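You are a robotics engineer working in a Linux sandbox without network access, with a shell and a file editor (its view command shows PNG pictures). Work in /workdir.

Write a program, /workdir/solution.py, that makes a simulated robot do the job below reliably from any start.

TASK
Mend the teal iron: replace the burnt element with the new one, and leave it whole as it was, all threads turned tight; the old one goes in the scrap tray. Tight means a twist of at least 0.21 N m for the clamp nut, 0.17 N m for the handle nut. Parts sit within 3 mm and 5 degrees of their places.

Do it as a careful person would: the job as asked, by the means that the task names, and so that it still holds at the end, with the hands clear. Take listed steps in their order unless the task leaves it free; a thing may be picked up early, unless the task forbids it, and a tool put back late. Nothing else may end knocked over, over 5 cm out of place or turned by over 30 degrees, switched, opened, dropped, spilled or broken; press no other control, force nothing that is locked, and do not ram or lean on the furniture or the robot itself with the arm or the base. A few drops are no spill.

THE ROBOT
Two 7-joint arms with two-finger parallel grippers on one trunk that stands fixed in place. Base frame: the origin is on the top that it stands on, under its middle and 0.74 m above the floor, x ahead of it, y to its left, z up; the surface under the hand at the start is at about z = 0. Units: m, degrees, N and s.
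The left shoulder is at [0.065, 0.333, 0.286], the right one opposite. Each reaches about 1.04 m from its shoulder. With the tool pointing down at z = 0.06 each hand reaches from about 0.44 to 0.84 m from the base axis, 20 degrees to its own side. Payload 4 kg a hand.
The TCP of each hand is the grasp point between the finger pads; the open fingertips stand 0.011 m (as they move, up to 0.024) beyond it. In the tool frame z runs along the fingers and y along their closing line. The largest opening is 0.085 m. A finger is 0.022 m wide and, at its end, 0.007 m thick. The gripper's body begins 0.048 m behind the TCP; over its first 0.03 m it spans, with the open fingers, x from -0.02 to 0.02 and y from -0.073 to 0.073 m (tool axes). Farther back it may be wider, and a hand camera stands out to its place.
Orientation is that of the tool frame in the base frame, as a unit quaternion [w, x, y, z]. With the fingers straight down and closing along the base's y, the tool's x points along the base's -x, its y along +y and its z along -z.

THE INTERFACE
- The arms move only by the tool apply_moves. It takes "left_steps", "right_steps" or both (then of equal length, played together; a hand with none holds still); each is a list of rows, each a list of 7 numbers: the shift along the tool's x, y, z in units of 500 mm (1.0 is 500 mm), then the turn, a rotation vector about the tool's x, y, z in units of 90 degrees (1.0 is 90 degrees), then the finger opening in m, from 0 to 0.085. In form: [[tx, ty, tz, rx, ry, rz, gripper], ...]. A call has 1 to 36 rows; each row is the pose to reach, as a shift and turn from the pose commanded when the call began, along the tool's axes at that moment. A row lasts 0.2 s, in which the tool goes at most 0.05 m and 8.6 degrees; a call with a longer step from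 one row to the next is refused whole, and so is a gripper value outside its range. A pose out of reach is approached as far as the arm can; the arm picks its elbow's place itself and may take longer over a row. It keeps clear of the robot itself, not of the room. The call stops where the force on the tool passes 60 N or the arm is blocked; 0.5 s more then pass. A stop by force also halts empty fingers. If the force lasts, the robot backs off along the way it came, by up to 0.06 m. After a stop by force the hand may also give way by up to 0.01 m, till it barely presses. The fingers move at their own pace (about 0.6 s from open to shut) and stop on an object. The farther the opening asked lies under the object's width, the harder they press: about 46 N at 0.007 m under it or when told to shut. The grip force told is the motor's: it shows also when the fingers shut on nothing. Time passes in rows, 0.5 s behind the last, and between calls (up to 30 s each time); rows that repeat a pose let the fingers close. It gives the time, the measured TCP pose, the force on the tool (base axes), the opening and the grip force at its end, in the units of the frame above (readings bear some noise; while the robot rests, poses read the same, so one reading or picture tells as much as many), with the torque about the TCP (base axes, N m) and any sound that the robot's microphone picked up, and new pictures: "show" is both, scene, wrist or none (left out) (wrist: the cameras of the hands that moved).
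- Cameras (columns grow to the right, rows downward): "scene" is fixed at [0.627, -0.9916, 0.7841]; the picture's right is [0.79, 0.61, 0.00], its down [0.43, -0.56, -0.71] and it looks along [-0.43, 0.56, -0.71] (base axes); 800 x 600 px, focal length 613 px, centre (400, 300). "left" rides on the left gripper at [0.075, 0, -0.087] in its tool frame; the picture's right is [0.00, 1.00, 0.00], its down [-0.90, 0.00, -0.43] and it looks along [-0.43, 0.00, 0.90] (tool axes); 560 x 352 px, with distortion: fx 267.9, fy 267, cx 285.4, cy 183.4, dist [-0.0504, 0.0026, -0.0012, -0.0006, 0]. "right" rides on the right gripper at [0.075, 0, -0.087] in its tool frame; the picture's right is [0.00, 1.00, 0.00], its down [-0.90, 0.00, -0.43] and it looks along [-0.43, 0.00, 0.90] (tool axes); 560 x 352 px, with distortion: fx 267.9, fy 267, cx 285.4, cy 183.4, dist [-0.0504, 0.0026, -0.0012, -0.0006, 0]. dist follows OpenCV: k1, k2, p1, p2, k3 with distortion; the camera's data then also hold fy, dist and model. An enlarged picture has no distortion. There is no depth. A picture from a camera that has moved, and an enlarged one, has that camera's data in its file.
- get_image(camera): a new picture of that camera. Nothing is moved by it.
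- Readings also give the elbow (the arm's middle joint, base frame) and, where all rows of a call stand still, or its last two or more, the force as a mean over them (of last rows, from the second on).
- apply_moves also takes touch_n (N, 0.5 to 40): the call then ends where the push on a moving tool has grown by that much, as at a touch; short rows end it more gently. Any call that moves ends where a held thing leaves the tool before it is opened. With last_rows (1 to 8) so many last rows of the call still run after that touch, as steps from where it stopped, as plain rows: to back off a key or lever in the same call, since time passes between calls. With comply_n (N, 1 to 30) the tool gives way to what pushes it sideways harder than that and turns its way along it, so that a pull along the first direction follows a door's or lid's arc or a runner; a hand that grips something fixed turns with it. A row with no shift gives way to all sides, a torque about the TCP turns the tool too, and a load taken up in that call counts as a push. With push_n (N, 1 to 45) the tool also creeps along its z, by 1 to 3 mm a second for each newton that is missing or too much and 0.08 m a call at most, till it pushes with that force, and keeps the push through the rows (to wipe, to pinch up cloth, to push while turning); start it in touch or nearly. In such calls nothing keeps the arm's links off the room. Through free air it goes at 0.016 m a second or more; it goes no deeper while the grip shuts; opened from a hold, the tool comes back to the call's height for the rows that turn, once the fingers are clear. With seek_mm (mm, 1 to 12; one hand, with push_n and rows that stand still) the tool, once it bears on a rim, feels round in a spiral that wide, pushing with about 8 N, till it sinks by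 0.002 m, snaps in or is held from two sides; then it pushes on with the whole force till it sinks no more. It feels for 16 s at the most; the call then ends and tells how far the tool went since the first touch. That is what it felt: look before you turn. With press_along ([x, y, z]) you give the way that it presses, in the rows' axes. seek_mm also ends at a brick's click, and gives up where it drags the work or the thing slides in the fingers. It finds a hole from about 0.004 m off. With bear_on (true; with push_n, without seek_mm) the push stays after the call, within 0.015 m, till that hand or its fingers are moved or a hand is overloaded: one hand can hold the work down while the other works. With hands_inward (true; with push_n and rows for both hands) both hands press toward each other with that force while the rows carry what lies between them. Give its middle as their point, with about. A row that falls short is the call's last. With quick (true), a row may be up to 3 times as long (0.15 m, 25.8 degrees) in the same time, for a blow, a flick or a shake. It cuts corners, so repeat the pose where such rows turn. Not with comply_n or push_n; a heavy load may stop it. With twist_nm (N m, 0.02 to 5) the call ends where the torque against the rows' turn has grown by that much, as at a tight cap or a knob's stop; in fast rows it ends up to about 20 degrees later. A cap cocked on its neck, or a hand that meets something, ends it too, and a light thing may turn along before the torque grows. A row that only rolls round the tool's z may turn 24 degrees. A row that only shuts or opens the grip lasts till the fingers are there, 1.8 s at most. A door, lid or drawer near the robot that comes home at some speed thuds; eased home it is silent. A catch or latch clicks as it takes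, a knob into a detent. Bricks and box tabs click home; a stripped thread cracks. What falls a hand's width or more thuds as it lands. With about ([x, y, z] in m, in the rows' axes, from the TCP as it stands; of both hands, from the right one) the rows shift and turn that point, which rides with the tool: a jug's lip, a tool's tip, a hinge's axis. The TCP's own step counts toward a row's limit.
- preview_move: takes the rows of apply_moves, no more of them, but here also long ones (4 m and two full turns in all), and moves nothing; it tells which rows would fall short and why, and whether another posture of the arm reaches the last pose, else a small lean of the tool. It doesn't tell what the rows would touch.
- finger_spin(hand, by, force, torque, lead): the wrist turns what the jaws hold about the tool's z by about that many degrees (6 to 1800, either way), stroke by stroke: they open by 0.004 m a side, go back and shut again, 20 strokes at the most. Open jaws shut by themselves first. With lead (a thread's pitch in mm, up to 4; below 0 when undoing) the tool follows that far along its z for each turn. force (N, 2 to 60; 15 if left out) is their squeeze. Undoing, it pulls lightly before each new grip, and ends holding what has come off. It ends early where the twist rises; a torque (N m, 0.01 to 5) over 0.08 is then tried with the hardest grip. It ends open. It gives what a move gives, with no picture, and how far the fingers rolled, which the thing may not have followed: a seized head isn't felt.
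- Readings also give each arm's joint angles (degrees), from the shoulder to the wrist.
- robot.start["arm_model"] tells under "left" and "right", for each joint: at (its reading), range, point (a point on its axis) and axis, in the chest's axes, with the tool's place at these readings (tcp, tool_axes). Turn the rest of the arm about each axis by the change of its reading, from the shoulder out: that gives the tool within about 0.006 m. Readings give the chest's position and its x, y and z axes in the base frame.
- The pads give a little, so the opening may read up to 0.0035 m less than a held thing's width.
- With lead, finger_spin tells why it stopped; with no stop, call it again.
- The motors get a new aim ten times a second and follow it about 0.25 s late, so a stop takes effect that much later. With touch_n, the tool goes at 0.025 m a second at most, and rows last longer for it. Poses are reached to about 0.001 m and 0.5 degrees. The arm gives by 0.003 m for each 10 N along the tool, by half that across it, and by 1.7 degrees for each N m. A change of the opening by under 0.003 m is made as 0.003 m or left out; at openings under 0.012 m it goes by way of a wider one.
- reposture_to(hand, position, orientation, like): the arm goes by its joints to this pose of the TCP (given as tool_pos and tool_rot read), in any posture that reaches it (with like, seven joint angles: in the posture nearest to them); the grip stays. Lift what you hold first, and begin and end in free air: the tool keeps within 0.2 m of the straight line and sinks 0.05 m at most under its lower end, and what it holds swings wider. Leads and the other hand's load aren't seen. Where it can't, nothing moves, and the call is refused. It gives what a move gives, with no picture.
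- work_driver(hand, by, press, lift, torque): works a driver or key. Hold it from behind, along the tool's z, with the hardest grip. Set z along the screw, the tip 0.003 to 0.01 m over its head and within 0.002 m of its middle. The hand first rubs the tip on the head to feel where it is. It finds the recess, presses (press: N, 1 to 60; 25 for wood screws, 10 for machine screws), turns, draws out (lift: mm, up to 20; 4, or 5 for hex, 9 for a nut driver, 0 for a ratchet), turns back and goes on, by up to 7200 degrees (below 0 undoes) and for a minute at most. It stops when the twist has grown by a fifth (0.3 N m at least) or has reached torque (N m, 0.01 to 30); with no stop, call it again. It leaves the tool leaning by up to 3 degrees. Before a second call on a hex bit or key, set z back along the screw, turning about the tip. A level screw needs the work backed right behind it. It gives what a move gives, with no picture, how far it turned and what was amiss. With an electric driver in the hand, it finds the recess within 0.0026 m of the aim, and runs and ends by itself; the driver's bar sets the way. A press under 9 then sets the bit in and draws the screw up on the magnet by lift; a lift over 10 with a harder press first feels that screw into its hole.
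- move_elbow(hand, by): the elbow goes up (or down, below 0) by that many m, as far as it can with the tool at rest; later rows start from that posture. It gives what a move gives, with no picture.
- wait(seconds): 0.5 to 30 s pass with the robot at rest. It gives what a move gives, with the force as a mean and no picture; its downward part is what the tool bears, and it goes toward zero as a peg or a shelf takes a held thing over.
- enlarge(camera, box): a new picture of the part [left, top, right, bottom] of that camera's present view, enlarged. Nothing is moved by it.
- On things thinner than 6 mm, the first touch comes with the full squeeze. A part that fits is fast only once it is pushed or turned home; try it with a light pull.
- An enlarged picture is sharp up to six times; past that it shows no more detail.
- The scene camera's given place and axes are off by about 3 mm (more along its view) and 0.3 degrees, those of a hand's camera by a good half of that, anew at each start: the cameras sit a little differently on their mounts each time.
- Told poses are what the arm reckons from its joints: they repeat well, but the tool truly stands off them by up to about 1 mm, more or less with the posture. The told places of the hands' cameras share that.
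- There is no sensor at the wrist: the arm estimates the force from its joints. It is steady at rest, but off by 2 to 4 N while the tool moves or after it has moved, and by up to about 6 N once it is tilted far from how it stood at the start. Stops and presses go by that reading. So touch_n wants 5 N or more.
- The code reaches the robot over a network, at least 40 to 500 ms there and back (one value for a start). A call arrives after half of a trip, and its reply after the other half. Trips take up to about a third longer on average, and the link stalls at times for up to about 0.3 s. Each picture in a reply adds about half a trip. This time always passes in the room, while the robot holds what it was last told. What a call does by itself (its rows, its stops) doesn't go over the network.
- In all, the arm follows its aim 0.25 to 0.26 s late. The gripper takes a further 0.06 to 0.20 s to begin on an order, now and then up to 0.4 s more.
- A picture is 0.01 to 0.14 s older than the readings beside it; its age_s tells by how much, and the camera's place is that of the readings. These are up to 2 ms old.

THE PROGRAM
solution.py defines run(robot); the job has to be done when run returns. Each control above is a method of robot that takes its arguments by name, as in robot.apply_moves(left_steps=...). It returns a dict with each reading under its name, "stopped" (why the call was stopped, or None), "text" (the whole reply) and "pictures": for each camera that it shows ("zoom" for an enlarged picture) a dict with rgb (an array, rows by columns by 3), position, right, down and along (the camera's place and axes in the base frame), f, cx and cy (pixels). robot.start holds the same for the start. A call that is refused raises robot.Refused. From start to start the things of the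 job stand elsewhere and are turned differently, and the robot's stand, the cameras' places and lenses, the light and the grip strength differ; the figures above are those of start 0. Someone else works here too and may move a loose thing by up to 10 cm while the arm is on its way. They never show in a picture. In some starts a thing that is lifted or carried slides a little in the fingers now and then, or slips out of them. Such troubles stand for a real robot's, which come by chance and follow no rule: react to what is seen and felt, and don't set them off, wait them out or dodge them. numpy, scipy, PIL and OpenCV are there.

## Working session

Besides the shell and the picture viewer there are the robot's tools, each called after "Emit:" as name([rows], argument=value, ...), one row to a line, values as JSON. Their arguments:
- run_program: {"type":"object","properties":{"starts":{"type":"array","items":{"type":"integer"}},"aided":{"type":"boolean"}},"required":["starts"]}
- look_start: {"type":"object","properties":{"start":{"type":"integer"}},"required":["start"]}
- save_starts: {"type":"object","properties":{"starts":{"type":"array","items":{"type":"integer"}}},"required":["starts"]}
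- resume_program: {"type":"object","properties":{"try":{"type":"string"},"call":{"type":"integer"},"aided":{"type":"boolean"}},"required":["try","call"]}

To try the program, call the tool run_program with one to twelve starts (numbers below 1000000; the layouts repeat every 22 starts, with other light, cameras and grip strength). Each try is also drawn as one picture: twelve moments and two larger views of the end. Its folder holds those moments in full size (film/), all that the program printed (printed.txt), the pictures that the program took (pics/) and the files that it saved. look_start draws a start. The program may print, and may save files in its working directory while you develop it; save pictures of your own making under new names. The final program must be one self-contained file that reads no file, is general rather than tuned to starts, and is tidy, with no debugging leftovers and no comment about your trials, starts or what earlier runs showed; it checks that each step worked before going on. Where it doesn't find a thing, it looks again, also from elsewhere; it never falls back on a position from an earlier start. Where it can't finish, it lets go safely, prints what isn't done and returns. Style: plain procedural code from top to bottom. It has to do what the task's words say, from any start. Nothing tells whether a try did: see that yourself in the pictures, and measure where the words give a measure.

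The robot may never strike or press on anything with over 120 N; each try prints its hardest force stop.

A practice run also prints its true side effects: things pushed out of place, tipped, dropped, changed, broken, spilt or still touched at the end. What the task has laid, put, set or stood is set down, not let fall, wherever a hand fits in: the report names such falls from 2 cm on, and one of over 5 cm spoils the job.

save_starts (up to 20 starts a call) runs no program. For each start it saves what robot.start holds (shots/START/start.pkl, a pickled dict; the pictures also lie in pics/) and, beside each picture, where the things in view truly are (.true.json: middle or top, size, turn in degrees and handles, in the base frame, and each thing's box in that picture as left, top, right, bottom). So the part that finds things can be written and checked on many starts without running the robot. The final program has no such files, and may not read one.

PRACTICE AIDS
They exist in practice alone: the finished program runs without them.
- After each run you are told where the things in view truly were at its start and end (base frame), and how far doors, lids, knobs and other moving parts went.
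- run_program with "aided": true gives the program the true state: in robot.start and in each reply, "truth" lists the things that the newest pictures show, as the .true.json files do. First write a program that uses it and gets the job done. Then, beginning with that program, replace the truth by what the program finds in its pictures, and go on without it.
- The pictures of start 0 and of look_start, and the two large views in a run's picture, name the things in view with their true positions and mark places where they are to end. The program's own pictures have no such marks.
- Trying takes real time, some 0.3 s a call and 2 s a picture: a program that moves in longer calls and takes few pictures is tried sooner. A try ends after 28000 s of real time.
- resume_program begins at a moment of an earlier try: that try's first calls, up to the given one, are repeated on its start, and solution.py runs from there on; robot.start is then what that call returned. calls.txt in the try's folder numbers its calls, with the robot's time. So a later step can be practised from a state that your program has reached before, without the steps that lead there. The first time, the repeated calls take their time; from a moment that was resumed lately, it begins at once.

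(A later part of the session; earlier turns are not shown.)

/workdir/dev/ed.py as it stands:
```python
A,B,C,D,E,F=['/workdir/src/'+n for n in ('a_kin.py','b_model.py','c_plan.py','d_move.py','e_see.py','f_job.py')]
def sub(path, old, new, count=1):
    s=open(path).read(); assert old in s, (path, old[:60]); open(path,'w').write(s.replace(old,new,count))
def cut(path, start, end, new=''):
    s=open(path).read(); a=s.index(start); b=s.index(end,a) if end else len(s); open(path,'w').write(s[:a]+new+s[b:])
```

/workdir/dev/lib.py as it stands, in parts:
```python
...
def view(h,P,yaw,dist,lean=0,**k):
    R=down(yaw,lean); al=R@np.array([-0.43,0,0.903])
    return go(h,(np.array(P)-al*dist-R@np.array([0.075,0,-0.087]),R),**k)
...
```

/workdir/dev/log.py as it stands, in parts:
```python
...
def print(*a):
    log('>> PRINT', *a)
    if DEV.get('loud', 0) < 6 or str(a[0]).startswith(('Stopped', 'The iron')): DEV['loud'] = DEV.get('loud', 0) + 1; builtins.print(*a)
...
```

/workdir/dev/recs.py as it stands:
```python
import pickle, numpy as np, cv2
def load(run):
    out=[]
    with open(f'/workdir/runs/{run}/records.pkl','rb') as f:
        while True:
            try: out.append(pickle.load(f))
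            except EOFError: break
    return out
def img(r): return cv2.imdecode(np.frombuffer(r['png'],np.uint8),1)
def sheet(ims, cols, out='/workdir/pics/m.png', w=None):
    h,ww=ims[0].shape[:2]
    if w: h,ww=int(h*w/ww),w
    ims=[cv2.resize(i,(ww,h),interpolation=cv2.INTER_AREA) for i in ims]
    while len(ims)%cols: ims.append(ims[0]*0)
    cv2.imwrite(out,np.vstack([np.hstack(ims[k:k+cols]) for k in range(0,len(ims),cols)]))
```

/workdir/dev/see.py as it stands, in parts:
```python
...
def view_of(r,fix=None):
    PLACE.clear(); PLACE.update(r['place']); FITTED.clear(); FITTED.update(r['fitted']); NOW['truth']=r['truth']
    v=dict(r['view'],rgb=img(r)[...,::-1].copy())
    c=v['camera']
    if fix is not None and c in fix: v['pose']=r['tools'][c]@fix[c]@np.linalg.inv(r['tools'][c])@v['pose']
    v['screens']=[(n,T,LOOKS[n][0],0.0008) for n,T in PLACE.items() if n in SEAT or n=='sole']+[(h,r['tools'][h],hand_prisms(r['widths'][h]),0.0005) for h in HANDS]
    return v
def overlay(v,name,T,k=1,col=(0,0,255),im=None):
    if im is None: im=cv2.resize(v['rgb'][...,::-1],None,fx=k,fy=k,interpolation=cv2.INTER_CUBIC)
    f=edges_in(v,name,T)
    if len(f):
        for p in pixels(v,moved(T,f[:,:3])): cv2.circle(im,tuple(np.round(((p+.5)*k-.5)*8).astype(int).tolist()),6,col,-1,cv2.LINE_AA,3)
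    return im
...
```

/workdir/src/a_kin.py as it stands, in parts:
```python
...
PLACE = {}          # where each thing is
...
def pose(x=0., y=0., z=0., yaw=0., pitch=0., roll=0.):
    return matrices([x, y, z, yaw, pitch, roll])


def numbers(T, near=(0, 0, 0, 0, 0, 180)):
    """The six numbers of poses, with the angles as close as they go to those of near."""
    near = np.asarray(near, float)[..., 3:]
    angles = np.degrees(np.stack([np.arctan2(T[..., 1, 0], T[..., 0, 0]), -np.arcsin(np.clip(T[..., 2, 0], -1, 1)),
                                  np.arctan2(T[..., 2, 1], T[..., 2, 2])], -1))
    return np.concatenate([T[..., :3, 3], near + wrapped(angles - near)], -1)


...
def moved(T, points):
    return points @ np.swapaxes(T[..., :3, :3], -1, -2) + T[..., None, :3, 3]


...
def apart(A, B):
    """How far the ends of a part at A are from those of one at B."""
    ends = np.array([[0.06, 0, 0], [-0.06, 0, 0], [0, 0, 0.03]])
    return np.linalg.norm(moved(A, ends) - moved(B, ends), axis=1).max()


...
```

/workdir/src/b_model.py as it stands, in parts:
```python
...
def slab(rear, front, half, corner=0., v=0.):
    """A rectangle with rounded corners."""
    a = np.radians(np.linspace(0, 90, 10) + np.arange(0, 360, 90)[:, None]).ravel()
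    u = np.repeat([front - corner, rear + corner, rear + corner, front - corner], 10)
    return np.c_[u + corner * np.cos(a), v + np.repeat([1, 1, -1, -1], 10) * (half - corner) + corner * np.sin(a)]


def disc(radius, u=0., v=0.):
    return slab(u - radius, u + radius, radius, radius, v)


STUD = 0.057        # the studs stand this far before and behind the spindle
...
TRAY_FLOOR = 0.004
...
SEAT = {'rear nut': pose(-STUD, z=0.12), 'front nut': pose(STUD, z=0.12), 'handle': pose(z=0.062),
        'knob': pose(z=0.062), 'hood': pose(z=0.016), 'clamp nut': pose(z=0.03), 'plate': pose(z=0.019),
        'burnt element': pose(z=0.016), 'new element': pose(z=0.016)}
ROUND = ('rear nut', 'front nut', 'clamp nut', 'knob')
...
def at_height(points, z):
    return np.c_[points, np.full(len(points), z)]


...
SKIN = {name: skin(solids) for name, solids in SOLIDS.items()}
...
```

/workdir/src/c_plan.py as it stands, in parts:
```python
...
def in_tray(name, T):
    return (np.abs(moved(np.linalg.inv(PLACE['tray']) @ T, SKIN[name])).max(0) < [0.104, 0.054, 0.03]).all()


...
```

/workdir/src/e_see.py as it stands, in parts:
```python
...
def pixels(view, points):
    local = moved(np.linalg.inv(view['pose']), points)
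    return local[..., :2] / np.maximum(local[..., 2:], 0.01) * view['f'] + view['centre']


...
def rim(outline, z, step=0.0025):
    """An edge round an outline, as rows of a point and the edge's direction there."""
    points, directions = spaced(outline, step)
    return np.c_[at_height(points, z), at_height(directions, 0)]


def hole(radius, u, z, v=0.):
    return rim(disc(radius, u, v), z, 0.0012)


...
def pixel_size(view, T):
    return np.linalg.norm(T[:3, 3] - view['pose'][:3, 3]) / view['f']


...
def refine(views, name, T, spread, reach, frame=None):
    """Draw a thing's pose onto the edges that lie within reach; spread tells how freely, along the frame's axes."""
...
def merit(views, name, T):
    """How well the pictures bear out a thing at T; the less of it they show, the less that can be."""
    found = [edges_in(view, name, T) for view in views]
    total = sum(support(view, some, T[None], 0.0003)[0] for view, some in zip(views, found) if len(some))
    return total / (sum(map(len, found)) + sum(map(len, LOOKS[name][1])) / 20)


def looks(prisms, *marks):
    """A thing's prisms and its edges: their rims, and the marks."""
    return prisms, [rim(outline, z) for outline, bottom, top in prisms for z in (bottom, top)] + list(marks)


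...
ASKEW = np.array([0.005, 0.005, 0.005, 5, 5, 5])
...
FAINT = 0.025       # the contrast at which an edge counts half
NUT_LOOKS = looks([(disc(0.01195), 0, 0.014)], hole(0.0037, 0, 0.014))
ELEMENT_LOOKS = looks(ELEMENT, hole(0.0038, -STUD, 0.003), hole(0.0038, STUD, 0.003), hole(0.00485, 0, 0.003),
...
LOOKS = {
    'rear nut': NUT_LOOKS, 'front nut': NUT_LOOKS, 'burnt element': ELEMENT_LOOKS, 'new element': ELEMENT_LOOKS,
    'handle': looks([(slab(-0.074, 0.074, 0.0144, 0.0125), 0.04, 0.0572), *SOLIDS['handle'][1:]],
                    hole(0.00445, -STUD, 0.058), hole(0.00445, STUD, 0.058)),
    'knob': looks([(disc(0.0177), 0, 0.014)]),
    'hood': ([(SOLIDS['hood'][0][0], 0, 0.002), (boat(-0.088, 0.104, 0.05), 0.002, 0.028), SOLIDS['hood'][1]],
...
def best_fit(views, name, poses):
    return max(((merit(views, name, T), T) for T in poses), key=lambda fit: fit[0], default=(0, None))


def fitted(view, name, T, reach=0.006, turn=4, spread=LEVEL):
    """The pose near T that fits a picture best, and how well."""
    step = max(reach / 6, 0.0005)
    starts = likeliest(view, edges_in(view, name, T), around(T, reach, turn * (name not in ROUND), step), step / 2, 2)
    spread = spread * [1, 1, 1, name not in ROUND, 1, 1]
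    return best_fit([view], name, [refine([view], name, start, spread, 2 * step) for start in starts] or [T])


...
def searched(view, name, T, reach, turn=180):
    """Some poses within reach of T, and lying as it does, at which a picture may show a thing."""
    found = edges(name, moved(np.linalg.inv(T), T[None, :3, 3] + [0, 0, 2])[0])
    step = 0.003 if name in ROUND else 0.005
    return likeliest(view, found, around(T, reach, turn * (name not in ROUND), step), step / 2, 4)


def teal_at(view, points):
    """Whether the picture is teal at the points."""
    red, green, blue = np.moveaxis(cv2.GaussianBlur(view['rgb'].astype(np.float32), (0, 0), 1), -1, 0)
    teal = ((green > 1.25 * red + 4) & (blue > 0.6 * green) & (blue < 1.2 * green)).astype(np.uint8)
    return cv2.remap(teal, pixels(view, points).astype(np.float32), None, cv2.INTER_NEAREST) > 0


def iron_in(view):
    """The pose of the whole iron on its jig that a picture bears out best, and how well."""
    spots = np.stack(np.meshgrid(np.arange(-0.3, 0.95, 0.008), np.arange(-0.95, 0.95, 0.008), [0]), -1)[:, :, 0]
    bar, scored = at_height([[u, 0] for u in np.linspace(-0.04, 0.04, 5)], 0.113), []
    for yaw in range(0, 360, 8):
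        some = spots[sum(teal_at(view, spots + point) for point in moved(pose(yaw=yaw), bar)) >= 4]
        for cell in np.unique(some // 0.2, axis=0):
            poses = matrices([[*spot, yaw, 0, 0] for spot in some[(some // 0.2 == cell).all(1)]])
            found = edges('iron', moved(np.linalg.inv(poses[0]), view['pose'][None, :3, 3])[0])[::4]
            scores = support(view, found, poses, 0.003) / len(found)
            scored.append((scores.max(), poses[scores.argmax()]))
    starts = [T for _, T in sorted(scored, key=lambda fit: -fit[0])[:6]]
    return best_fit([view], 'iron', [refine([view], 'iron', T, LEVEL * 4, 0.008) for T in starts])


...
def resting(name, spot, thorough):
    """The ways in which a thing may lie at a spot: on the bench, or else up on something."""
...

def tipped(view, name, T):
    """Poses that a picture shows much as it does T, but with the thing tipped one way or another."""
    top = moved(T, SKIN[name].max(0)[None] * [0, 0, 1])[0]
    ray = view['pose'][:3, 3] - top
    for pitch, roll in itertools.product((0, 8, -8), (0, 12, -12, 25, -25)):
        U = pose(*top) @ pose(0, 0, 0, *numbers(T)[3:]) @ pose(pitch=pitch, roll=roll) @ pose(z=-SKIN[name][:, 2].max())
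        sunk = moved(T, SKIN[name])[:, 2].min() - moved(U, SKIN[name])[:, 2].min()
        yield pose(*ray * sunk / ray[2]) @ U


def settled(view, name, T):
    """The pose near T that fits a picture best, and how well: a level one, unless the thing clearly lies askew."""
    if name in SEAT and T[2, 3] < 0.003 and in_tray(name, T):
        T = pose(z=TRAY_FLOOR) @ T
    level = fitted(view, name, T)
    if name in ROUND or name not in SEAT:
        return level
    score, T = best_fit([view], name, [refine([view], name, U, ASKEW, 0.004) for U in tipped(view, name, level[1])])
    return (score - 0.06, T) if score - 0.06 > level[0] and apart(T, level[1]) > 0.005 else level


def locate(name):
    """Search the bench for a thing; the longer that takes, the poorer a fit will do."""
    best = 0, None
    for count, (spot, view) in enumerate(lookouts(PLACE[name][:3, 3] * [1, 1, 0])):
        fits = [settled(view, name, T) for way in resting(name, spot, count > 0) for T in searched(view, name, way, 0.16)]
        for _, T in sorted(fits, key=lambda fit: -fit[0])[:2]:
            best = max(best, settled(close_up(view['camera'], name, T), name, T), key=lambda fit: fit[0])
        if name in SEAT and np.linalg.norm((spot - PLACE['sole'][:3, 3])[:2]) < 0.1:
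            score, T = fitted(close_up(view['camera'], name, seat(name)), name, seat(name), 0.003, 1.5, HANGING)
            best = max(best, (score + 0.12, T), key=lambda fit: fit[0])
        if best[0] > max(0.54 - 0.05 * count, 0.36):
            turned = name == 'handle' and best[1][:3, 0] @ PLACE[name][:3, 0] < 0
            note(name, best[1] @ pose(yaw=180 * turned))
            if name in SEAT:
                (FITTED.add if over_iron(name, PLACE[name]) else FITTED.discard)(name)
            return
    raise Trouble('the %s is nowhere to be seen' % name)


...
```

View /workdir/pics/m.png

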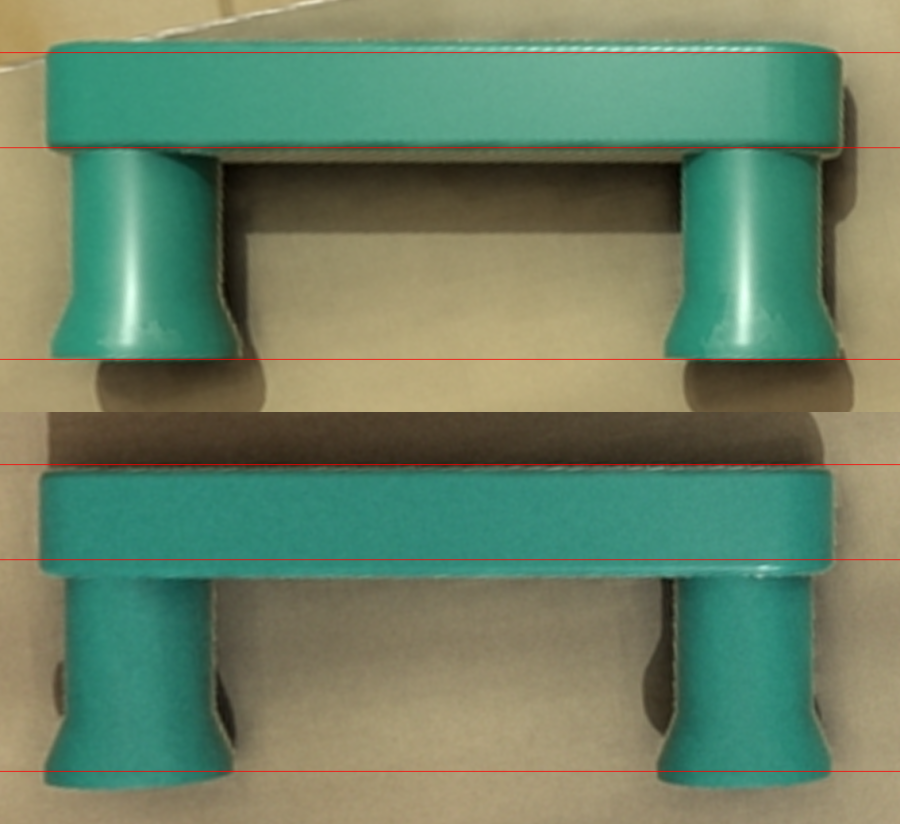

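```bash
cd /workdir/dev; cat > /tmp/e1.py <<'EOF'
exec(open('/workdir/dev/ed.py').read())
cut(E,"    'handle': looks(","    'knob': looks","""    'handle': ([(BAR, 0.04, 0.0572)] + [(disc(0.0128, u), 0.004, 0.04) for u in (-STUD, STUD)]
               + [(disc(0.0158, u), 0, 0.003) for u in (-STUD, STUD)],
               [rim(BAR, 0.04), rim(BAR, 0.0572)] + [hole(0.00445, u, z) for u in (-STUD, STUD) for z in (0, 0.058)]
               + [rim(disc(0.0158, u), 0.0005, 0.0018) for u in (-STUD, STUD)]),
""")
sub(E,"NUT_LOOKS =","BAR = slab(-0.074, 0.074, 0.0144, 0.0125)\nNUT_LOOKS =")
cut(E,"def tipped","def locate",'''def tipped(view, name, T):
    """Poses that a picture shows much as it does T, but with the thing tipped one way or another."""
    pivot = pose(z=SKIN[name][:, 2].max() - 0.009)
    ray = (view['pose'] - T @ pivot)[:3, 3]
    rolls = range(0, 360, 20) if name == 'handle' else (0, 12, -12, 25, -25)
    for pitch, roll in itertools.product((0, 8, -8), rolls):
        U = T @ pivot @ pose(roll=-numbers(T)[5]) @ pose(pitch=pitch, roll=roll) @ np.linalg.inv(pivot)
        sunk = moved(T, SKIN[name])[:, 2].min() - moved(U, SKIN[name])[:, 2].min()
        yield pose(*ray * sunk / ray[2]) @ U


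def settled(view, name, T):
    """The pose near T that fits a picture best, and how well: a level one, unless the thing clearly lies askew."""
    level = fitted(view, name, T)
    if name in ROUND or name not in SEAT:
        return level
    score, T = best_fit([view], name, [refine([view], name, U, ASKEW, 0.004) for U in tipped(view, name, level[1])])
    return (score - 0.06, T) if score - 0.06 > level[0] and apart(T, level[1]) > 0.005 else level


''')
sub(E,"""        fits = [settled(view, name, T) for way in resting(name, spot, count > 0) for T in searched(view, name, way, 0.16)]
""","""        rough = [T for way in resting(name, spot, count > 0) for T in searched(view, name, way, 0.16)]
        fits = [fitted(view, name, pose(z=TRAY_FLOOR * (name in SEAT and in_tray(name, T))) @ T) for T in rough]
""")
EOF
python /tmp/e1.py; cat > t_handle.py <<'EOF'
exec(open('/workdir/dev/see.py').read())
def err(r,T):
    t=[t for t in r['truth'] if t['name']=='iron handle'][0]
    return 'err %s tilt %.0f/%s'%((1000*(moved(T,np.array([[0,0,.029]]))[0]-t['centre'])).round(0),np.degrees(np.arccos(np.clip(T[2,2],-1,1))),t.get('tilt'))
ims=[]
for run in sys.argv[1:]:
    R=load(run)
    for k,r in enumerate(R[:-2]):
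        if r['name']=='handle' and r['kind']=='locate' and r['view']['f']<400 and R[k+1]['kind']=='locate':
            v=view_of(r); t0=time.time(); spot=PLACE['handle'][:3,3]*[1,1,0]
            rough=[T for way in resting('handle',spot,False) for T in searched(v,'handle',way,0.16)]
            fits=sorted([fitted(v,'handle',T) for T in rough],key=lambda f:-f[0])[:2]; near=view_of(R[k+1]); t1=time.time()
            res=[settled(near,'handle',T) for _,T in fits]; s,T=max(res,key=lambda f:f[0])
            print(run[4:],k,'%.0f+%.0fs'%(t1-t0,time.time()-t1),'wide',[round(float(f[0]),2) for f in fits],'near',[round(float(f[0]),2) for f in res],err(r,T),flush=True); ims.append(overlay(near,'handle',T))
sheet(ims[:24],4,w=330,out='/workdir/pics/m_%s.png'%sys.argv[1][-2:])
EOF
python t_handle.py 038_start28 > /tmp/a.txt & python t_handle.py 038_start46 038_start18 038_start44 038_start5; wait; cat /tmp/a.txt
```

```text
start46 40 12+16s wide [0.68, 0.68] near [0.64, 0.64] err [-1. -0. -0.] tilt 0/0
start46 76 13+16s wide [0.7, 0.7] near [0.62, 0.62] err [ 0.  0. -0.] tilt 0/0
start18 32 9+12s wide [0.62, 0.62] near [0.69, 0.69] err [ 0. -0. -1.] tilt 90/90
start18 38 9+13s wide [0.61, 0.54] near [0.61, 0.48] err [-1.  2. -2.] tilt 97/92
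start18 44 10+10s wide [0.65, 0.6] near [0.6, 0.6] err [-0.  0. -1.] tilt 90/90
start18 57 8+13s wide [0.64, 0.6] near [0.6, 0.6] err [-1.  1. -3.] tilt 90/93
start44 37 9+9s wide [0.67, 0.67] near [0.57, 0.57] err [-1.  0. -1.] tilt 90/90
start44 44 7+10s wide [0.68, 0.67] near [0.56, 0.56] err [-1.  1. -1.] tilt 90/90
start44 47 9+10s wide [0.52, 0.51] near [0.54, 0.54] err [-1.  1. -1.] tilt 90/90
start5 30 8+10s wide [0.6, 0.51] near [0.63, 0.52] err [-1.  0. -1.] tilt 90/90
start28 41 11+10s wide [0.5, 0.5] near [0.01, 0.02] err [-58. 103.   2.] tilt 41/54
start28 83 13+9s wide [0.51, 0.51] near [0.62, 0.46] err [-1.  0.  1.] tilt 59/58
start28 86 13+14s wide [0.55, 0.53] near [0.42, 0.47] err [ 4.  1. -2.] tilt 74/58
start28 90 8+11s wide [0.52, 0.51] near [0.59, 0.59] err [-42.  -1.  -9.] tilt 81/58
start28 94 11+10s wide [0.53, 0.48] near [0.59, 0.69] err [-1.  1.  0.] tilt 60/58
start28 98 8+11s wide [0.53, 0.53] near [0.57, 0.57] err [-43.  -2.  -3.] tilt 80/58
start28 101 10+10s wide [0.43, 0.4] near [0.56, 0.31] err [-41.  -4. -25.] tilt 83/63
start28 104 8+10s wide [0.45, 0.45] near [0.56, 0.47] err [ -0.   3. -12.] tilt 77/63
start28 108 9+6s wide [0.43, 0.41] near [0.0, 0.0] err [ -2.  -1. -16.] tilt 90/63
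start28 111 10+11s wide [0.45, 0.45] near [0.47, 0.57] err [ -0.   2. -11.] tilt 77/63
start28 116 9+11s wide [0.73, 0.73] near [0.61, 0.61] err [-3.  1.  0.] tilt 180/180
start28 119 8+11s wide [0.7, 0.7] near [0.68, 0.68] err [ 0. -1.  0.] tilt 180/180
start28 122 9+12s wide [0.73, 0.73] near [0.61, 0.61] err [-3.  1.  0.] tilt 180/180
```

```bash
cd /workdir/dev; cat > /tmp/e1.py <<'EOF'
exec(open('/workdir/dev/ed.py').read())
cut(E,"def teal_at","def iron_in",'''def teal(view):
    """Where a picture is teal."""
    if 'teal' not in view:
        red, green, blue = np.moveaxis(cv2.GaussianBlur(view['rgb'].astype(np.float32), (0, 0), 1), -1, 0)
        view['teal'] = ((green > 1.25 * red + 4) & (blue > 0.6 * green) & (blue < 1.2 * green)).astype(np.uint8)
    return view['teal']


def teal_at(view, points):
    return cv2.remap(teal(view), pixels(view, points).astype(np.float32), None, cv2.INTER_NEAREST) > 0


def teal_misfit(view, T):
    """How far the handle at T is from covering just the teal of a picture, in parts of its own area."""
    covered = np.zeros_like(teal(view))
    for outline, bottom, top in LOOKS['handle'][0]:
        at = pixels(view, moved(T, np.r_[at_height(outline, bottom), at_height(outline, top)]))
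        cv2.fillConvexPoly(covered, cv2.convexHull(at.round().astype(np.int32)), 1)
    return (covered != teal(view)).sum() * pixel_size(view, T) ** 2 / 0.005


''')
cut(E,"def settled","def locate",'''def settled(view, name, T):
    """The pose near T that fits a picture best, and how well: a level one, unless the thing clearly lies askew."""
    level = fitted(view, name, T)
    if name in ROUND or name not in SEAT:
        return level
    askew = [refine([view], name, U, ASKEW, 0.004) for U in tipped(view, name, level[1])]
    fits = [level] + [(merit([view], name, U) - 0.06, U) for U in askew if apart(U, level[1]) > 0.005]
    return max(fits, key=lambda fit: fit[0] - (teal_misfit(view, fit[1]) if name == 'handle' else 0))


''')
EOF
python /tmp/e1.py; python t_handle.py 038_start28 > /tmp/a.txt & python t_handle.py 038_start46 038_start18 038_start44 038_start5; wait; cat /tmp/a.txt; cp ../pics/m_28.png ../pics/m.png
```

```text
start46 40 9+10s wide [0.68, 0.68] near [0.64, 0.64] err [-1. -0. -0.] tilt 0/0
start46 76 9+12s wide [0.7, 0.7] near [0.62, 0.62] err [ 0.  0. -0.] tilt 0/0
start18 32 10+10s wide [0.62, 0.62] near [0.69, 0.69] err [ 0. -0. -1.] tilt 90/90
start18 38 8+13s wide [0.61, 0.54] near [0.61, 0.48] err [-1.  2. -2.] tilt 97/92
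start18 44 9+12s wide [0.65, 0.6] near [0.6, 0.6] err [-0.  0. -1.] tilt 90/90
start18 57 8+10s wide [0.64, 0.6] near [0.6, 0.6] err [-1.  1. -3.] tilt 90/93
start44 37 10+13s wide [0.67, 0.67] near [0.57, 0.57] err [-1.  0. -1.] tilt 90/90
start44 44 9+11s wide [0.68, 0.67] near [0.58, 0.58] err [-2.  0.  9.] tilt 87/90
start44 47 7+9s wide [0.52, 0.51] near [0.54, 0.54] err [-1.  1. -1.] tilt 90/90
start5 30 10+9s wide [0.6, 0.51] near [0.63, 0.37] err [-1.  0. -1.] tilt 90/90
start28 41 11+8s wide [0.5, 0.5] near [-0.06, -0.06] err [-47. 115.  11.] tilt 172/54
start28 83 9+7s wide [0.51, 0.51] near [0.62, 0.46] err [-1.  0.  1.] tilt 59/58
start28 86 8+10s wide [0.55, 0.53] near [0.42, 0.47] err [ 4.  1. -2.] tilt 74/58
start28 90 9+11s wide [0.52, 0.51] near [0.48, 0.48] err [-4. -1.  3.] tilt 99/58
start28 94 7+12s wide [0.53, 0.48] near [0.49, 0.69] err [-1.  1.  0.] tilt 60/58
start28 98 8+9s wide [0.53, 0.53] near [0.48, 0.48] err [-3. -1.  0.] tilt 100/58
start28 101 9+11s wide [0.43, 0.4] near [0.44, 0.31] err [-3. -1. -5.] tilt 100/63
start28 104 9+10s wide [0.45, 0.45] near [0.56, 0.47] err [ -0.   3. -12.] tilt 77/63
start28 108 7+4s wide [0.43, 0.41] near [-0.06, -0.06] err [-30.   0.  11.] tilt 159/63
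start28 111 8+10s wide [0.45, 0.45] near [0.42, 0.57] err [ -0.   2. -11.] tilt 77/63
start28 116 8+10s wide [0.73, 0.73] near [0.61, 0.61] err [-3.  1.  0.] tilt 180/180
start28 119 7+10s wide [0.7, 0.7] near [0.68, 0.68] err [ 0. -1.  0.] tilt 180/180
start28 122 7+9s wide [0.73, 0.73] near [0.61, 0.61] err [-3.  1.  0.] tilt 180/180
```

View /workdir/pics/m.png

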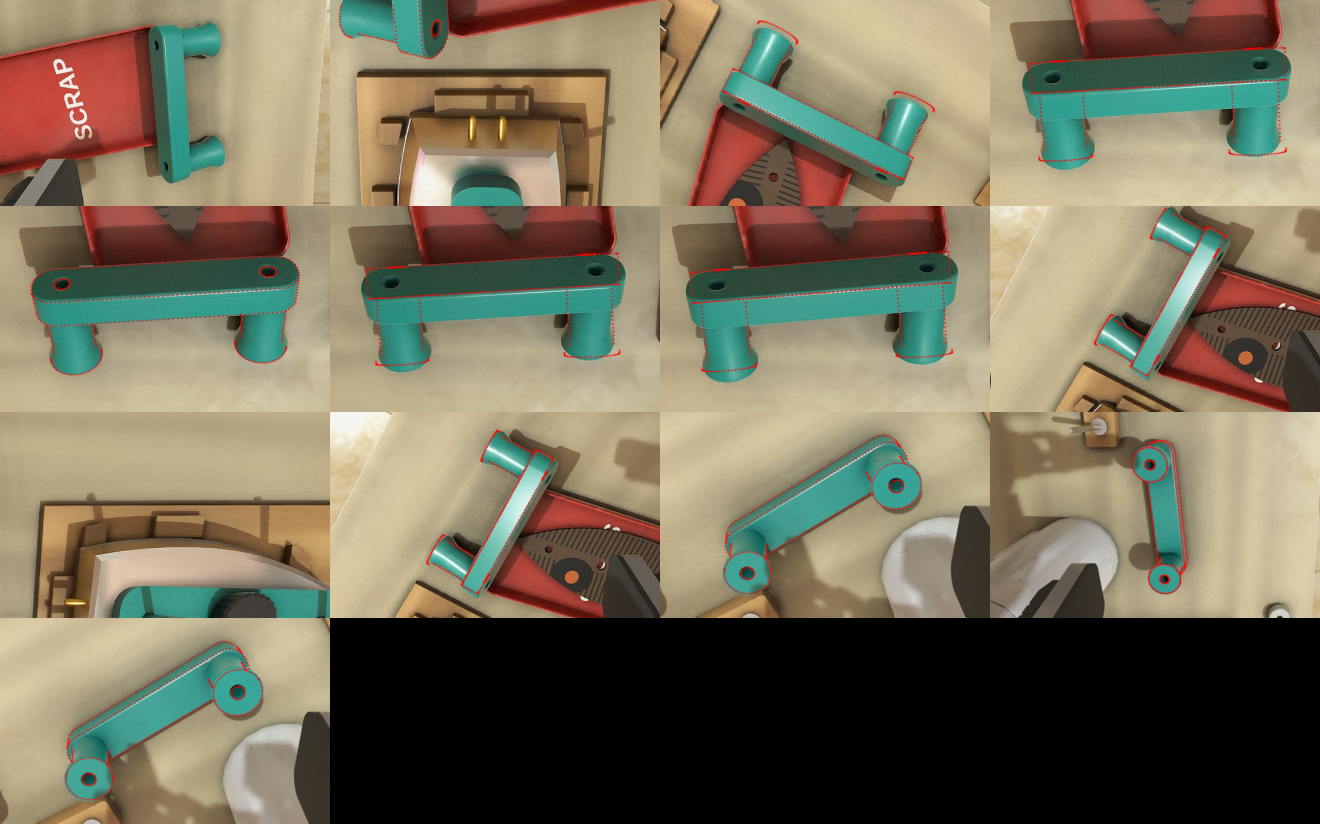

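```bash
cd /workdir; ls; ls src dev; wc -l src/*.py; cat build.sh
```

```text
__pycache__
build.sh
dev
kin.py
mk.sh
mont.py
pics
runs
shots
solution.py
src
start0
dev:
cam.py
ed.py
emu.py
lib.py
log.py
mm.sh
mounts.py
offline.py
omap.py
part1.py
recs.py
resid.py
see.py
st.py
t1.py
t2.py
t_handle.py
t_held.py
t_rep.py
t_rep2.py
t_right.py
t_right2.py
t_right3.py
t_sight.py
tr.sh
truth.py
tumble.py
z.py

src:
a_kin.py
b_model.py
c_plan.py
d_move.py
e_see.py
f_job.py
  151 src/a_kin.py
  147 src/b_model.py
  511 src/c_plan.py
  128 src/d_move.py
  501 src/e_see.py
  436 src/f_job.py
 1874 total
#!/bin/sh
# build.sh final | log | truth
cd /workdir; cat src/[a-f]*.py > solution.py
[ "$1" = truth ] && cat dev/truth.py >> solution.py
[ "$1" != final ] && cat dev/log.py >> solution.py
[ -n "$2" ] && cat "$2" >> solution.py
python -m py_compile solution.py
```

```bash
cd /workdir; cat src/a_kin.py src/b_model.py
```

```text
"""Mend the teal iron: take it apart, swap the element, and put it together again.

Lengths are in m and angles in degrees, but for joint angles (radians). A pose is a 4 x 4 matrix or, where it
is to be interpolated, the six numbers x, y, z, yaw, pitch, roll. A part's own frame has its origin in the
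middle of its bottom face, x toward the iron's tip and z up.
"""
import itertools

import cv2
import numpy as np
from scipy.spatial import cKDTree
from scipy.spatial.transform import Rotation

HANDS = ('left', 'right')
OTHER = {'left': 'right', 'right': 'left'}
WRIST = 0.3095      # from the wrist joint to the TCP
WIDE = 0.085        # the largest opening

NOW = {}            # the robot and its latest readings
ARM = {}            # for each hand: its model, what it was last told and what it holds
PLACE = {}          # where each thing is
FITTED = set()      # the parts that are on the iron
SPOT = {}           # the spot on the bench that is kept for each part
WANTED = []         # points of the bench over which a hand has to come down low
AVOID = []          # points of the bench where something unknown lies
RANDOM = np.random.default_rng(0)


class Trouble(Exception):
    """A step did not work."""


class Dropped(Trouble):
    """A part has left the fingers."""


class Stuck(Trouble):
    """A part does not come off."""


# ---------------------------------------------------------------- poses and kinematics

def matrices(poses):
    poses = np.asarray(poses, float)
    flat = poses.reshape(-1, 6)
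    T = np.tile(np.eye(4), (len(flat), 1, 1))
    T[:, :3, :3] = Rotation.from_euler('ZYX', flat[:, 3:], degrees=True).as_matrix()
    T[:, :3, 3] = flat[:, :3]
    return T.reshape(poses.shape[:-1] + (4, 4))


def pose(x=0., y=0., z=0., yaw=0., pitch=0., roll=0.):
    return matrices([x, y, z, yaw, pitch, roll])


def numbers(T, near=(0, 0, 0, 0, 0, 180)):
    """The six numbers of poses, with the angles as close as they go to those of near."""
    near = np.asarray(near, float)[..., 3:]
    angles = np.degrees(np.stack([np.arctan2(T[..., 1, 0], T[..., 0, 0]), -np.arcsin(np.clip(T[..., 2, 0], -1, 1)),
                                  np.arctan2(T[..., 2, 1], T[..., 2, 2])], -1))
    return np.concatenate([T[..., :3, 3], near + wrapped(angles - near)], -1)


def wrapped(degrees):
    return (degrees + 180) % 360 - 180


def moved(T, points):
    return points @ np.swapaxes(T[..., :3, :3], -1, -2) + T[..., None, :3, 3]


def raised(six, by):
    return six + np.multiply.outer(by, [0, 0, 1, 0, 0, 0])


def apart(A, B):
    """How far the ends of a part at A are from those of one at B."""
    ends = np.array([[0.06, 0, 0], [-0.06, 0, 0], [0, 0, 0.03]])
    return np.linalg.norm(moved(A, ends) - moved(B, ends), axis=1).max()


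def hovering(six):
    """The pose above a grip from which the hand looks and comes down."""
    return raised(six, np.maximum(0.06, 0.17 - six[..., 2]))


def read_arm(start, hand):
    """The arm's joints as twists in the base frame."""
    model = start['arm_model'][hand]
    chest, tool = np.eye(4), np.eye(4)
    chest[:3, :3], chest[:3, 3] = np.array(start['chest axes']).T, start['chest position']
    tool[:3, :3], tool[:3, 3] = np.array(model['tool_axes']).T, model['tcp']
    points = np.c_[model['point'], np.ones(7)] @ chest.T
    axes = np.array(model['axis']) @ chest[:3, :3].T
    axes /= np.linalg.norm(axes, axis=1)[:, None]
    twists = np.zeros((7, 4, 4))
    twists[:, :3, :3] = np.cross(np.eye(3), axes[:, None])
    twists[:, :3, 3] = np.cross(points[:, :3], axes)
    return dict(at=np.radians(model['at']), limits=np.radians(model['range']).T, points=points, axes=axes,
                twists=twists, tool=chest @ tool, shoulder=points[1, :3], side=1 if hand == 'right' else -1)


def forward(hand, q):
    """Tool poses, joint points and joint axes for many postures q."""
    arm = ARM[hand]
    change = (q - arm['at'])[..., None, None]
    links = np.eye(4) + np.sin(change) * arm['twists'] + (1 - np.cos(change)) * (arm['twists'] @ arm['twists'])
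    for i in range(1, 7):
        links[:, i] = links[:, i - 1] @ links[:, i]
    points = np.einsum('njab,jb->nja', links[:, :, :3], arm['points'])
    axes = np.einsum('njab,jb->nja', links[:, :, :3, :3], arm['axes'])
    return links[:, 6] @ arm['tool'], points, axes


def inverse(hand, goals, q, rounds, fixed=()):
    """The postures that reach the goals from q with the least joint motion, as the robot's do, and their misses."""
    for _ in range(rounds):
        T, points, axes = forward(hand, q)
        turn = np.cross(T[:, :3, :3], goals[:, :3, :3], axis=1).sum(2) / 2
        miss = np.c_[goals[:, :3, 3] - T[:, :3, 3], 0.3 * turn]
        J = np.concatenate([np.cross(axes, T[:, None, :3, 3] - points), 0.3 * axes], 2)
        J[:, list(fixed)] = 0
        step = (J @ np.linalg.solve(J.transpose(0, 2, 1) @ J + 1e-5 * np.eye(6), miss[..., None]))[..., 0]
        q = q + step / np.maximum(1, np.abs(step).max(1) / 0.5)[:, None]
    return q, np.linalg.norm(miss, axis=1) + np.linalg.norm(T[:, :3, :3] - goals[:, :3, :3], axis=(1, 2)) / 10


def within_limits(hand, q):
    """Whether the postures keep off the joints' ends, with the elbow well bent and not far behind the shoulder."""
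    low, high = ARM[hand]['limits'] + np.radians([[3, 3, 3, 10, 3, 3, 4], [-3, -3, -3, -0.7, -3, -3, -4]])
    return ((q > low) & (q < high)).all(-1) & (q[..., 1] > -0.3)


def within_reach(hand, T, spare=0.):
    span = np.linalg.norm(T[..., :3, 3] - WRIST * T[..., :3, 2] - ARM[hand]['shoulder'], axis=-1)
    return (span > 0.24 + spare) & (span < 0.732 - spare)


def postures(hand, goals, swings):
    """For each goal and each swing of the upper arm, the posture with the elbow above the wrist."""
    arm = ARM[hand]
    swing = np.tile(np.radians(swings), len(goals))
    goals = np.repeat(goals, len(swings), axis=0)
    away = goals[:, :3, 3] - WRIST * goals[:, :3, 2] - arm['shoulder']
    bearing = np.arctan2(away[:, 1], away[:, 0])
    q = np.zeros((len(goals), 7)) + [0, 0.5, 0, 1.6, 0, 1.0, 0]
    q[:, 0], q[:, 2] = arm['side'] * bearing + 0.7 * swing, swing
    q[:, 6] = arm['side'] * (np.arctan2(goals[:, 0, 1], -goals[:, 1, 1]) - bearing)
    q = inverse(hand, goals, q, 14, fixed=[2])[0]
    return (q + np.pi) % (2 * np.pi) - np.pi


# ---------------------------------------------------------------- the things and their shapes

def boat(rear, tip, half):
    """The outline that the soleplate, hood, element and pressure plate share."""
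    t = np.linspace(0, 1, 41)
    side = half * np.where(t < 0.35, 1 - 0.14 * (1 - t / 0.35) ** 2, 1 - 0.98 * (np.abs(t - 0.35) / 0.65) ** 2.1)
    u = rear + (tip - rear) * t
    return np.r_[np.c_[u, -side], np.c_[u, side][::-1]]


def slab(rear, front, half, corner=0., v=0.):
    """A rectangle with rounded corners."""
    a = np.radians(np.linspace(0, 90, 10) + np.arange(0, 360, 90)[:, None]).ravel()
    u = np.repeat([front - corner, rear + corner, rear + corner, front - corner], 10)
    return np.c_[u + corner * np.cos(a), v + np.repeat([1, 1, -1, -1], 10) * (half - corner) + corner * np.sin(a)]


def disc(radius, u=0., v=0.):
    return slab(u - radius, u + radius, radius, radius, v)


STUD = 0.057        # the studs stand this far before and behind the spindle
STUD_TOP = 0.132
SPINDLE_TOP = 0.072

# Each thing as upright prisms: outline, bottom, top.
NUT = [(disc(0.0125), 0, 0.014)]
ELEMENT = [(boat(-0.085, 0.0903, 0.0404), 0, 0.003), (slab(-0.0845, -0.069, 0.0178, 0.002), 0.003, 0.021)]
SOLIDS = {
    'rear nut': NUT, 'front nut': NUT, 'burnt element': ELEMENT, 'new element': ELEMENT,
    'handle': [(slab(-0.074, 0.074, 0.0145, 0.0125), 0.04, 0.058),
               (disc(0.0135, -STUD), 0, 0.04), (disc(0.0135, STUD), 0, 0.04)],
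    'knob': [(disc(0.018), 0, 0.014)],
    'hood': [(boat(-0.092, 0.114, 0.0545), 0, 0.034), (slab(-0.078, 0.0753, 0.0208, 0.014), 0.034, 0.046),
             (slab(-0.106, -0.092, 0.012), 0.017, 0.022)],
    'clamp nut': [(disc(0.014), 0, 0.013)],
    'plate': [(boat(-0.066, 0.087, 0.029), 0, 0.011)],
    'sole': [(boat(-0.0935, 0.1155, 0.056), 0.008, 0.016), (disc(0.003), 0.016, SPINDLE_TOP),
             (disc(0.003, -STUD), 0.016, STUD_TOP), (disc(0.003, STUD), 0.016, STUD_TOP)],
    'jig': [(slab(-0.125, 0.13, 0.08), 0, 0.008), (boat(-0.109, 0.115, 0.071), 0.008, 0.016)],
    'tray': [(slab(-0.1075, 0.1075, 0.0575, 0.012), 0, 0.022)],
}
TRAY_FLOOR = 0.004
LEAFLET = np.array([[-0.21, -0.0965, 0], [0.21, -0.0965, 0], [0.21, 0.06, 0.265], [-0.21, 0.06, 0.265]])

# Each part's place on the iron, in the order in which they come off.
SEAT = {'rear nut': pose(-STUD, z=0.12), 'front nut': pose(STUD, z=0.12), 'handle': pose(z=0.062),
        'knob': pose(z=0.062), 'hood': pose(z=0.016), 'clamp nut': pose(z=0.03), 'plate': pose(z=0.019),
        'burnt element': pose(z=0.016), 'new element': pose(z=0.016)}
ROUND = ('rear nut', 'front nut', 'clamp nut', 'knob')
PITCH = {'rear nut': 0.001, 'front nut': 0.001, 'clamp nut': 0.00125}
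ROLL = 8            # degrees a row as a nut is turned; a faster roll swings the elbow about
TURNS = 6           # about so many turns take a nut from the start of its thread to its seat

# How each part is gripped: where along it, how high the fingertips end, its width there, and the opening.
GRIP = {'rear nut': (0, 0.0025, 0.025, 0.038), 'front nut': (0, 0.0025, 0.025, 0.038),
        'handle': (0, 0.036, 0.029, 0.042), 'knob': (0, 0.002, 0.036, 0.048), 'hood': (0, 0.0365, 0.042, 0.054),
        'clamp nut': (0, 0.004, 0.028, 0.04), 'plate': (-0.012, 0.003, 0.058, 0.069),
        'burnt element': (-0.077, 0.0045, 0.036, 0.05), 'new element': (-0.077, 0.0045, 0.036, 0.05)}

# The bench, from the jig that is fixed to it: its front edge, and as boxes (from, to, front, back, height)
# the neighbours' work, and the wall with their leaflets.
BENCH_EDGE = -0.18
KITS = [(0.335, 0.52, 0.025, 0.065, 0.014), (0.354, 0.52, 0.042, 0.048, 0.082), (0.405, 0.52, -0.12, 0, 0.042),
        (-0.5, -0.365, -0.13, 0.1, 0.075), (-0.5, -0.348, 0.1, 0.185, 0.025), (-0.5, -0.43, 0.185, 0.28, 0.025)]
BACKDROP = [(-0.8, 1.0, 0.5, 0.5, 0.9), (0.47, 0.9, 0.26, 0.45, 0.26), (-0.8, -0.4, 0.24, 0.45, 0.26),
            (-0.8, -0.52, -0.12, 0.16, 0.14), (0.54, 0.9, -0.12, 0.2, 0.07)]


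def spaced(outline, step):
    """Points at even steps round an outline, and its direction there."""
    loop = np.r_[outline, outline[:1]]
    way = np.r_[0, np.cumsum(np.linalg.norm(np.diff(loop, axis=0), axis=1) + 1e-9)]
    count = max(8, int(way[-1] / step))
    at = (np.arange(count) + 0.5) * way[-1] / count
    before, after = (np.c_[np.interp(at + d, way, loop[:, 0]), np.interp(at + d, way, loop[:, 1])]
                     for d in (-2e-4, 2e-4))
    return (before + after) / 2, (after - before) / np.linalg.norm(after - before, axis=1)[:, None]


def filling(outline, step, inset=0.):
    """A grid of points inside an outline."""
    low, high = outline.min(0), outline.max(0)
    axes = [np.linspace(a, b, int((b - a) / step) + 3)[1:-1] for a, b in zip(low, high)]
    contour = (outline * 1000).astype(np.float32)
    return np.array([p for p in itertools.product(*axes)
                     if cv2.pointPolygonTest(contour, (p[0] * 1000, p[1] * 1000), True) >= inset * 1000]).reshape(-1, 2)


def at_height(points, z):
    return np.c_[points, np.full(len(points), z)]


def skin(solids, step=0.008):
    """Points on the walls and tops of prisms."""
    points = []
    for outline, bottom, top in solids:
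        rim = spaced(outline, step)[0]
        points += [at_height(rim, z) for z in np.linspace(top, bottom, int((top - bottom) / step) + 2)]
        points.append(at_height(filling(outline, step), top))
    return np.concatenate(points)


SKIN = {name: skin(solids) for name, solids in SOLIDS.items()}
SKIN['tray'] = np.concatenate([at_height(spaced(SOLIDS['tray'][0][0], 0.006)[0], z) for z in (0.008, 0.015, 0.022)])
SKIN['leaflet'] = np.linspace(np.linspace(*LEAFLET[:2], 29), np.linspace(*LEAFLET[:1:-1], 29), 21).reshape(-1, 3)
SKIN['kits'] = skin([(slab(a, b, (d - c) / 2, v=(c + d) / 2), 0, h) for a, b, c, d, h in KITS], 0.014)
SKIN['backdrop'] = skin([(slab(a, b, (d - c) / 2, v=(c + d) / 2), 0, h) for a, b, c, d, h in BACKDROP], 0.055)
MARGIN = {'sole': 0.001, 'jig': 0.001, 'leaflet': 0.012, 'kits': 0.008, 'backdrop': 0.035}
TRUNK = skin([(disc(0.052), 0, 0.06), (slab(-0.1, 0.095, 0.03), 0.06, 0.11), (slab(-0.07, 0.025, 0.02), 0.11, 0.9)], 0.02)


def finger_end(opening):
    """How far the fingertips stand beyond the TCP."""
    return np.sqrt(0.05715 ** 2 - (opening / 2 - 0.0049) ** 2) - 0.0325


def hand_boxes(opening):
    """The hand as boxes in the tool frame: the fingers first, then the body and the camera."""
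    y, end, knuckle = opening / 2, finger_end(opening), 0.063 + 0.13 * opening
    finger = np.array([[[-0.011, y, end - 0.02], [0.011, y + 0.0075, end]],
                       [[-0.011, y, end - 0.04], [0.011, y + 0.02, end - 0.02]],
                       [[-0.019, y - 0.005, -0.048], [0.019, y + 0.032, end - 0.04]]])
    body = [[[-0.02, -knuckle, -0.095], [0.02, knuckle, -0.048]], [[-0.037, -0.03, -0.14], [0.037, 0.03, -0.097]],
            [[-0.054, -0.017, -0.116], [-0.033, 0.017, -0.08]], [[0.063, -0.017, -0.111], [0.096, 0.017, -0.079]],
            [[0.03, -0.012, -0.125], [0.07, 0.012, -0.1]], [[0.03, -0.047, -0.16], [0.075, 0.047, -0.137]]]
    return np.sort(np.r_[finger, finger * [1, -1, 1], body], axis=1)


def corners(boxes):
    return np.array([list(itertools.product(*box.T)) for box in boxes])


def gripping(name, spin, lean, tilt=0):
    """The tool's pose in a part's frame: the hand leans about the jaws' line, which is level but for the tilt."""
    along, tip, width, _ = GRIP[name]
    if 'element' in name and spin % 180:
        tip += 0.004
    sine = np.sin(np.radians(lean))
    return (pose(along, 0, tip + 0.011 * abs(sine) + abs(tilt) * width / 115, spin)
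            @ pose(0.007 * sine, pitch=-lean, roll=180 + tilt) @ pose(z=-finger_end(width)))


def pinching(along, spin, lean):
    """The tool's pose in the handle's frame as it pinches a leg from the side, to stand the handle up again."""
    return pose(along, 0, 0.017, spin, -lean, 180) @ pose(z=0.007 - finger_end(0.027))
```

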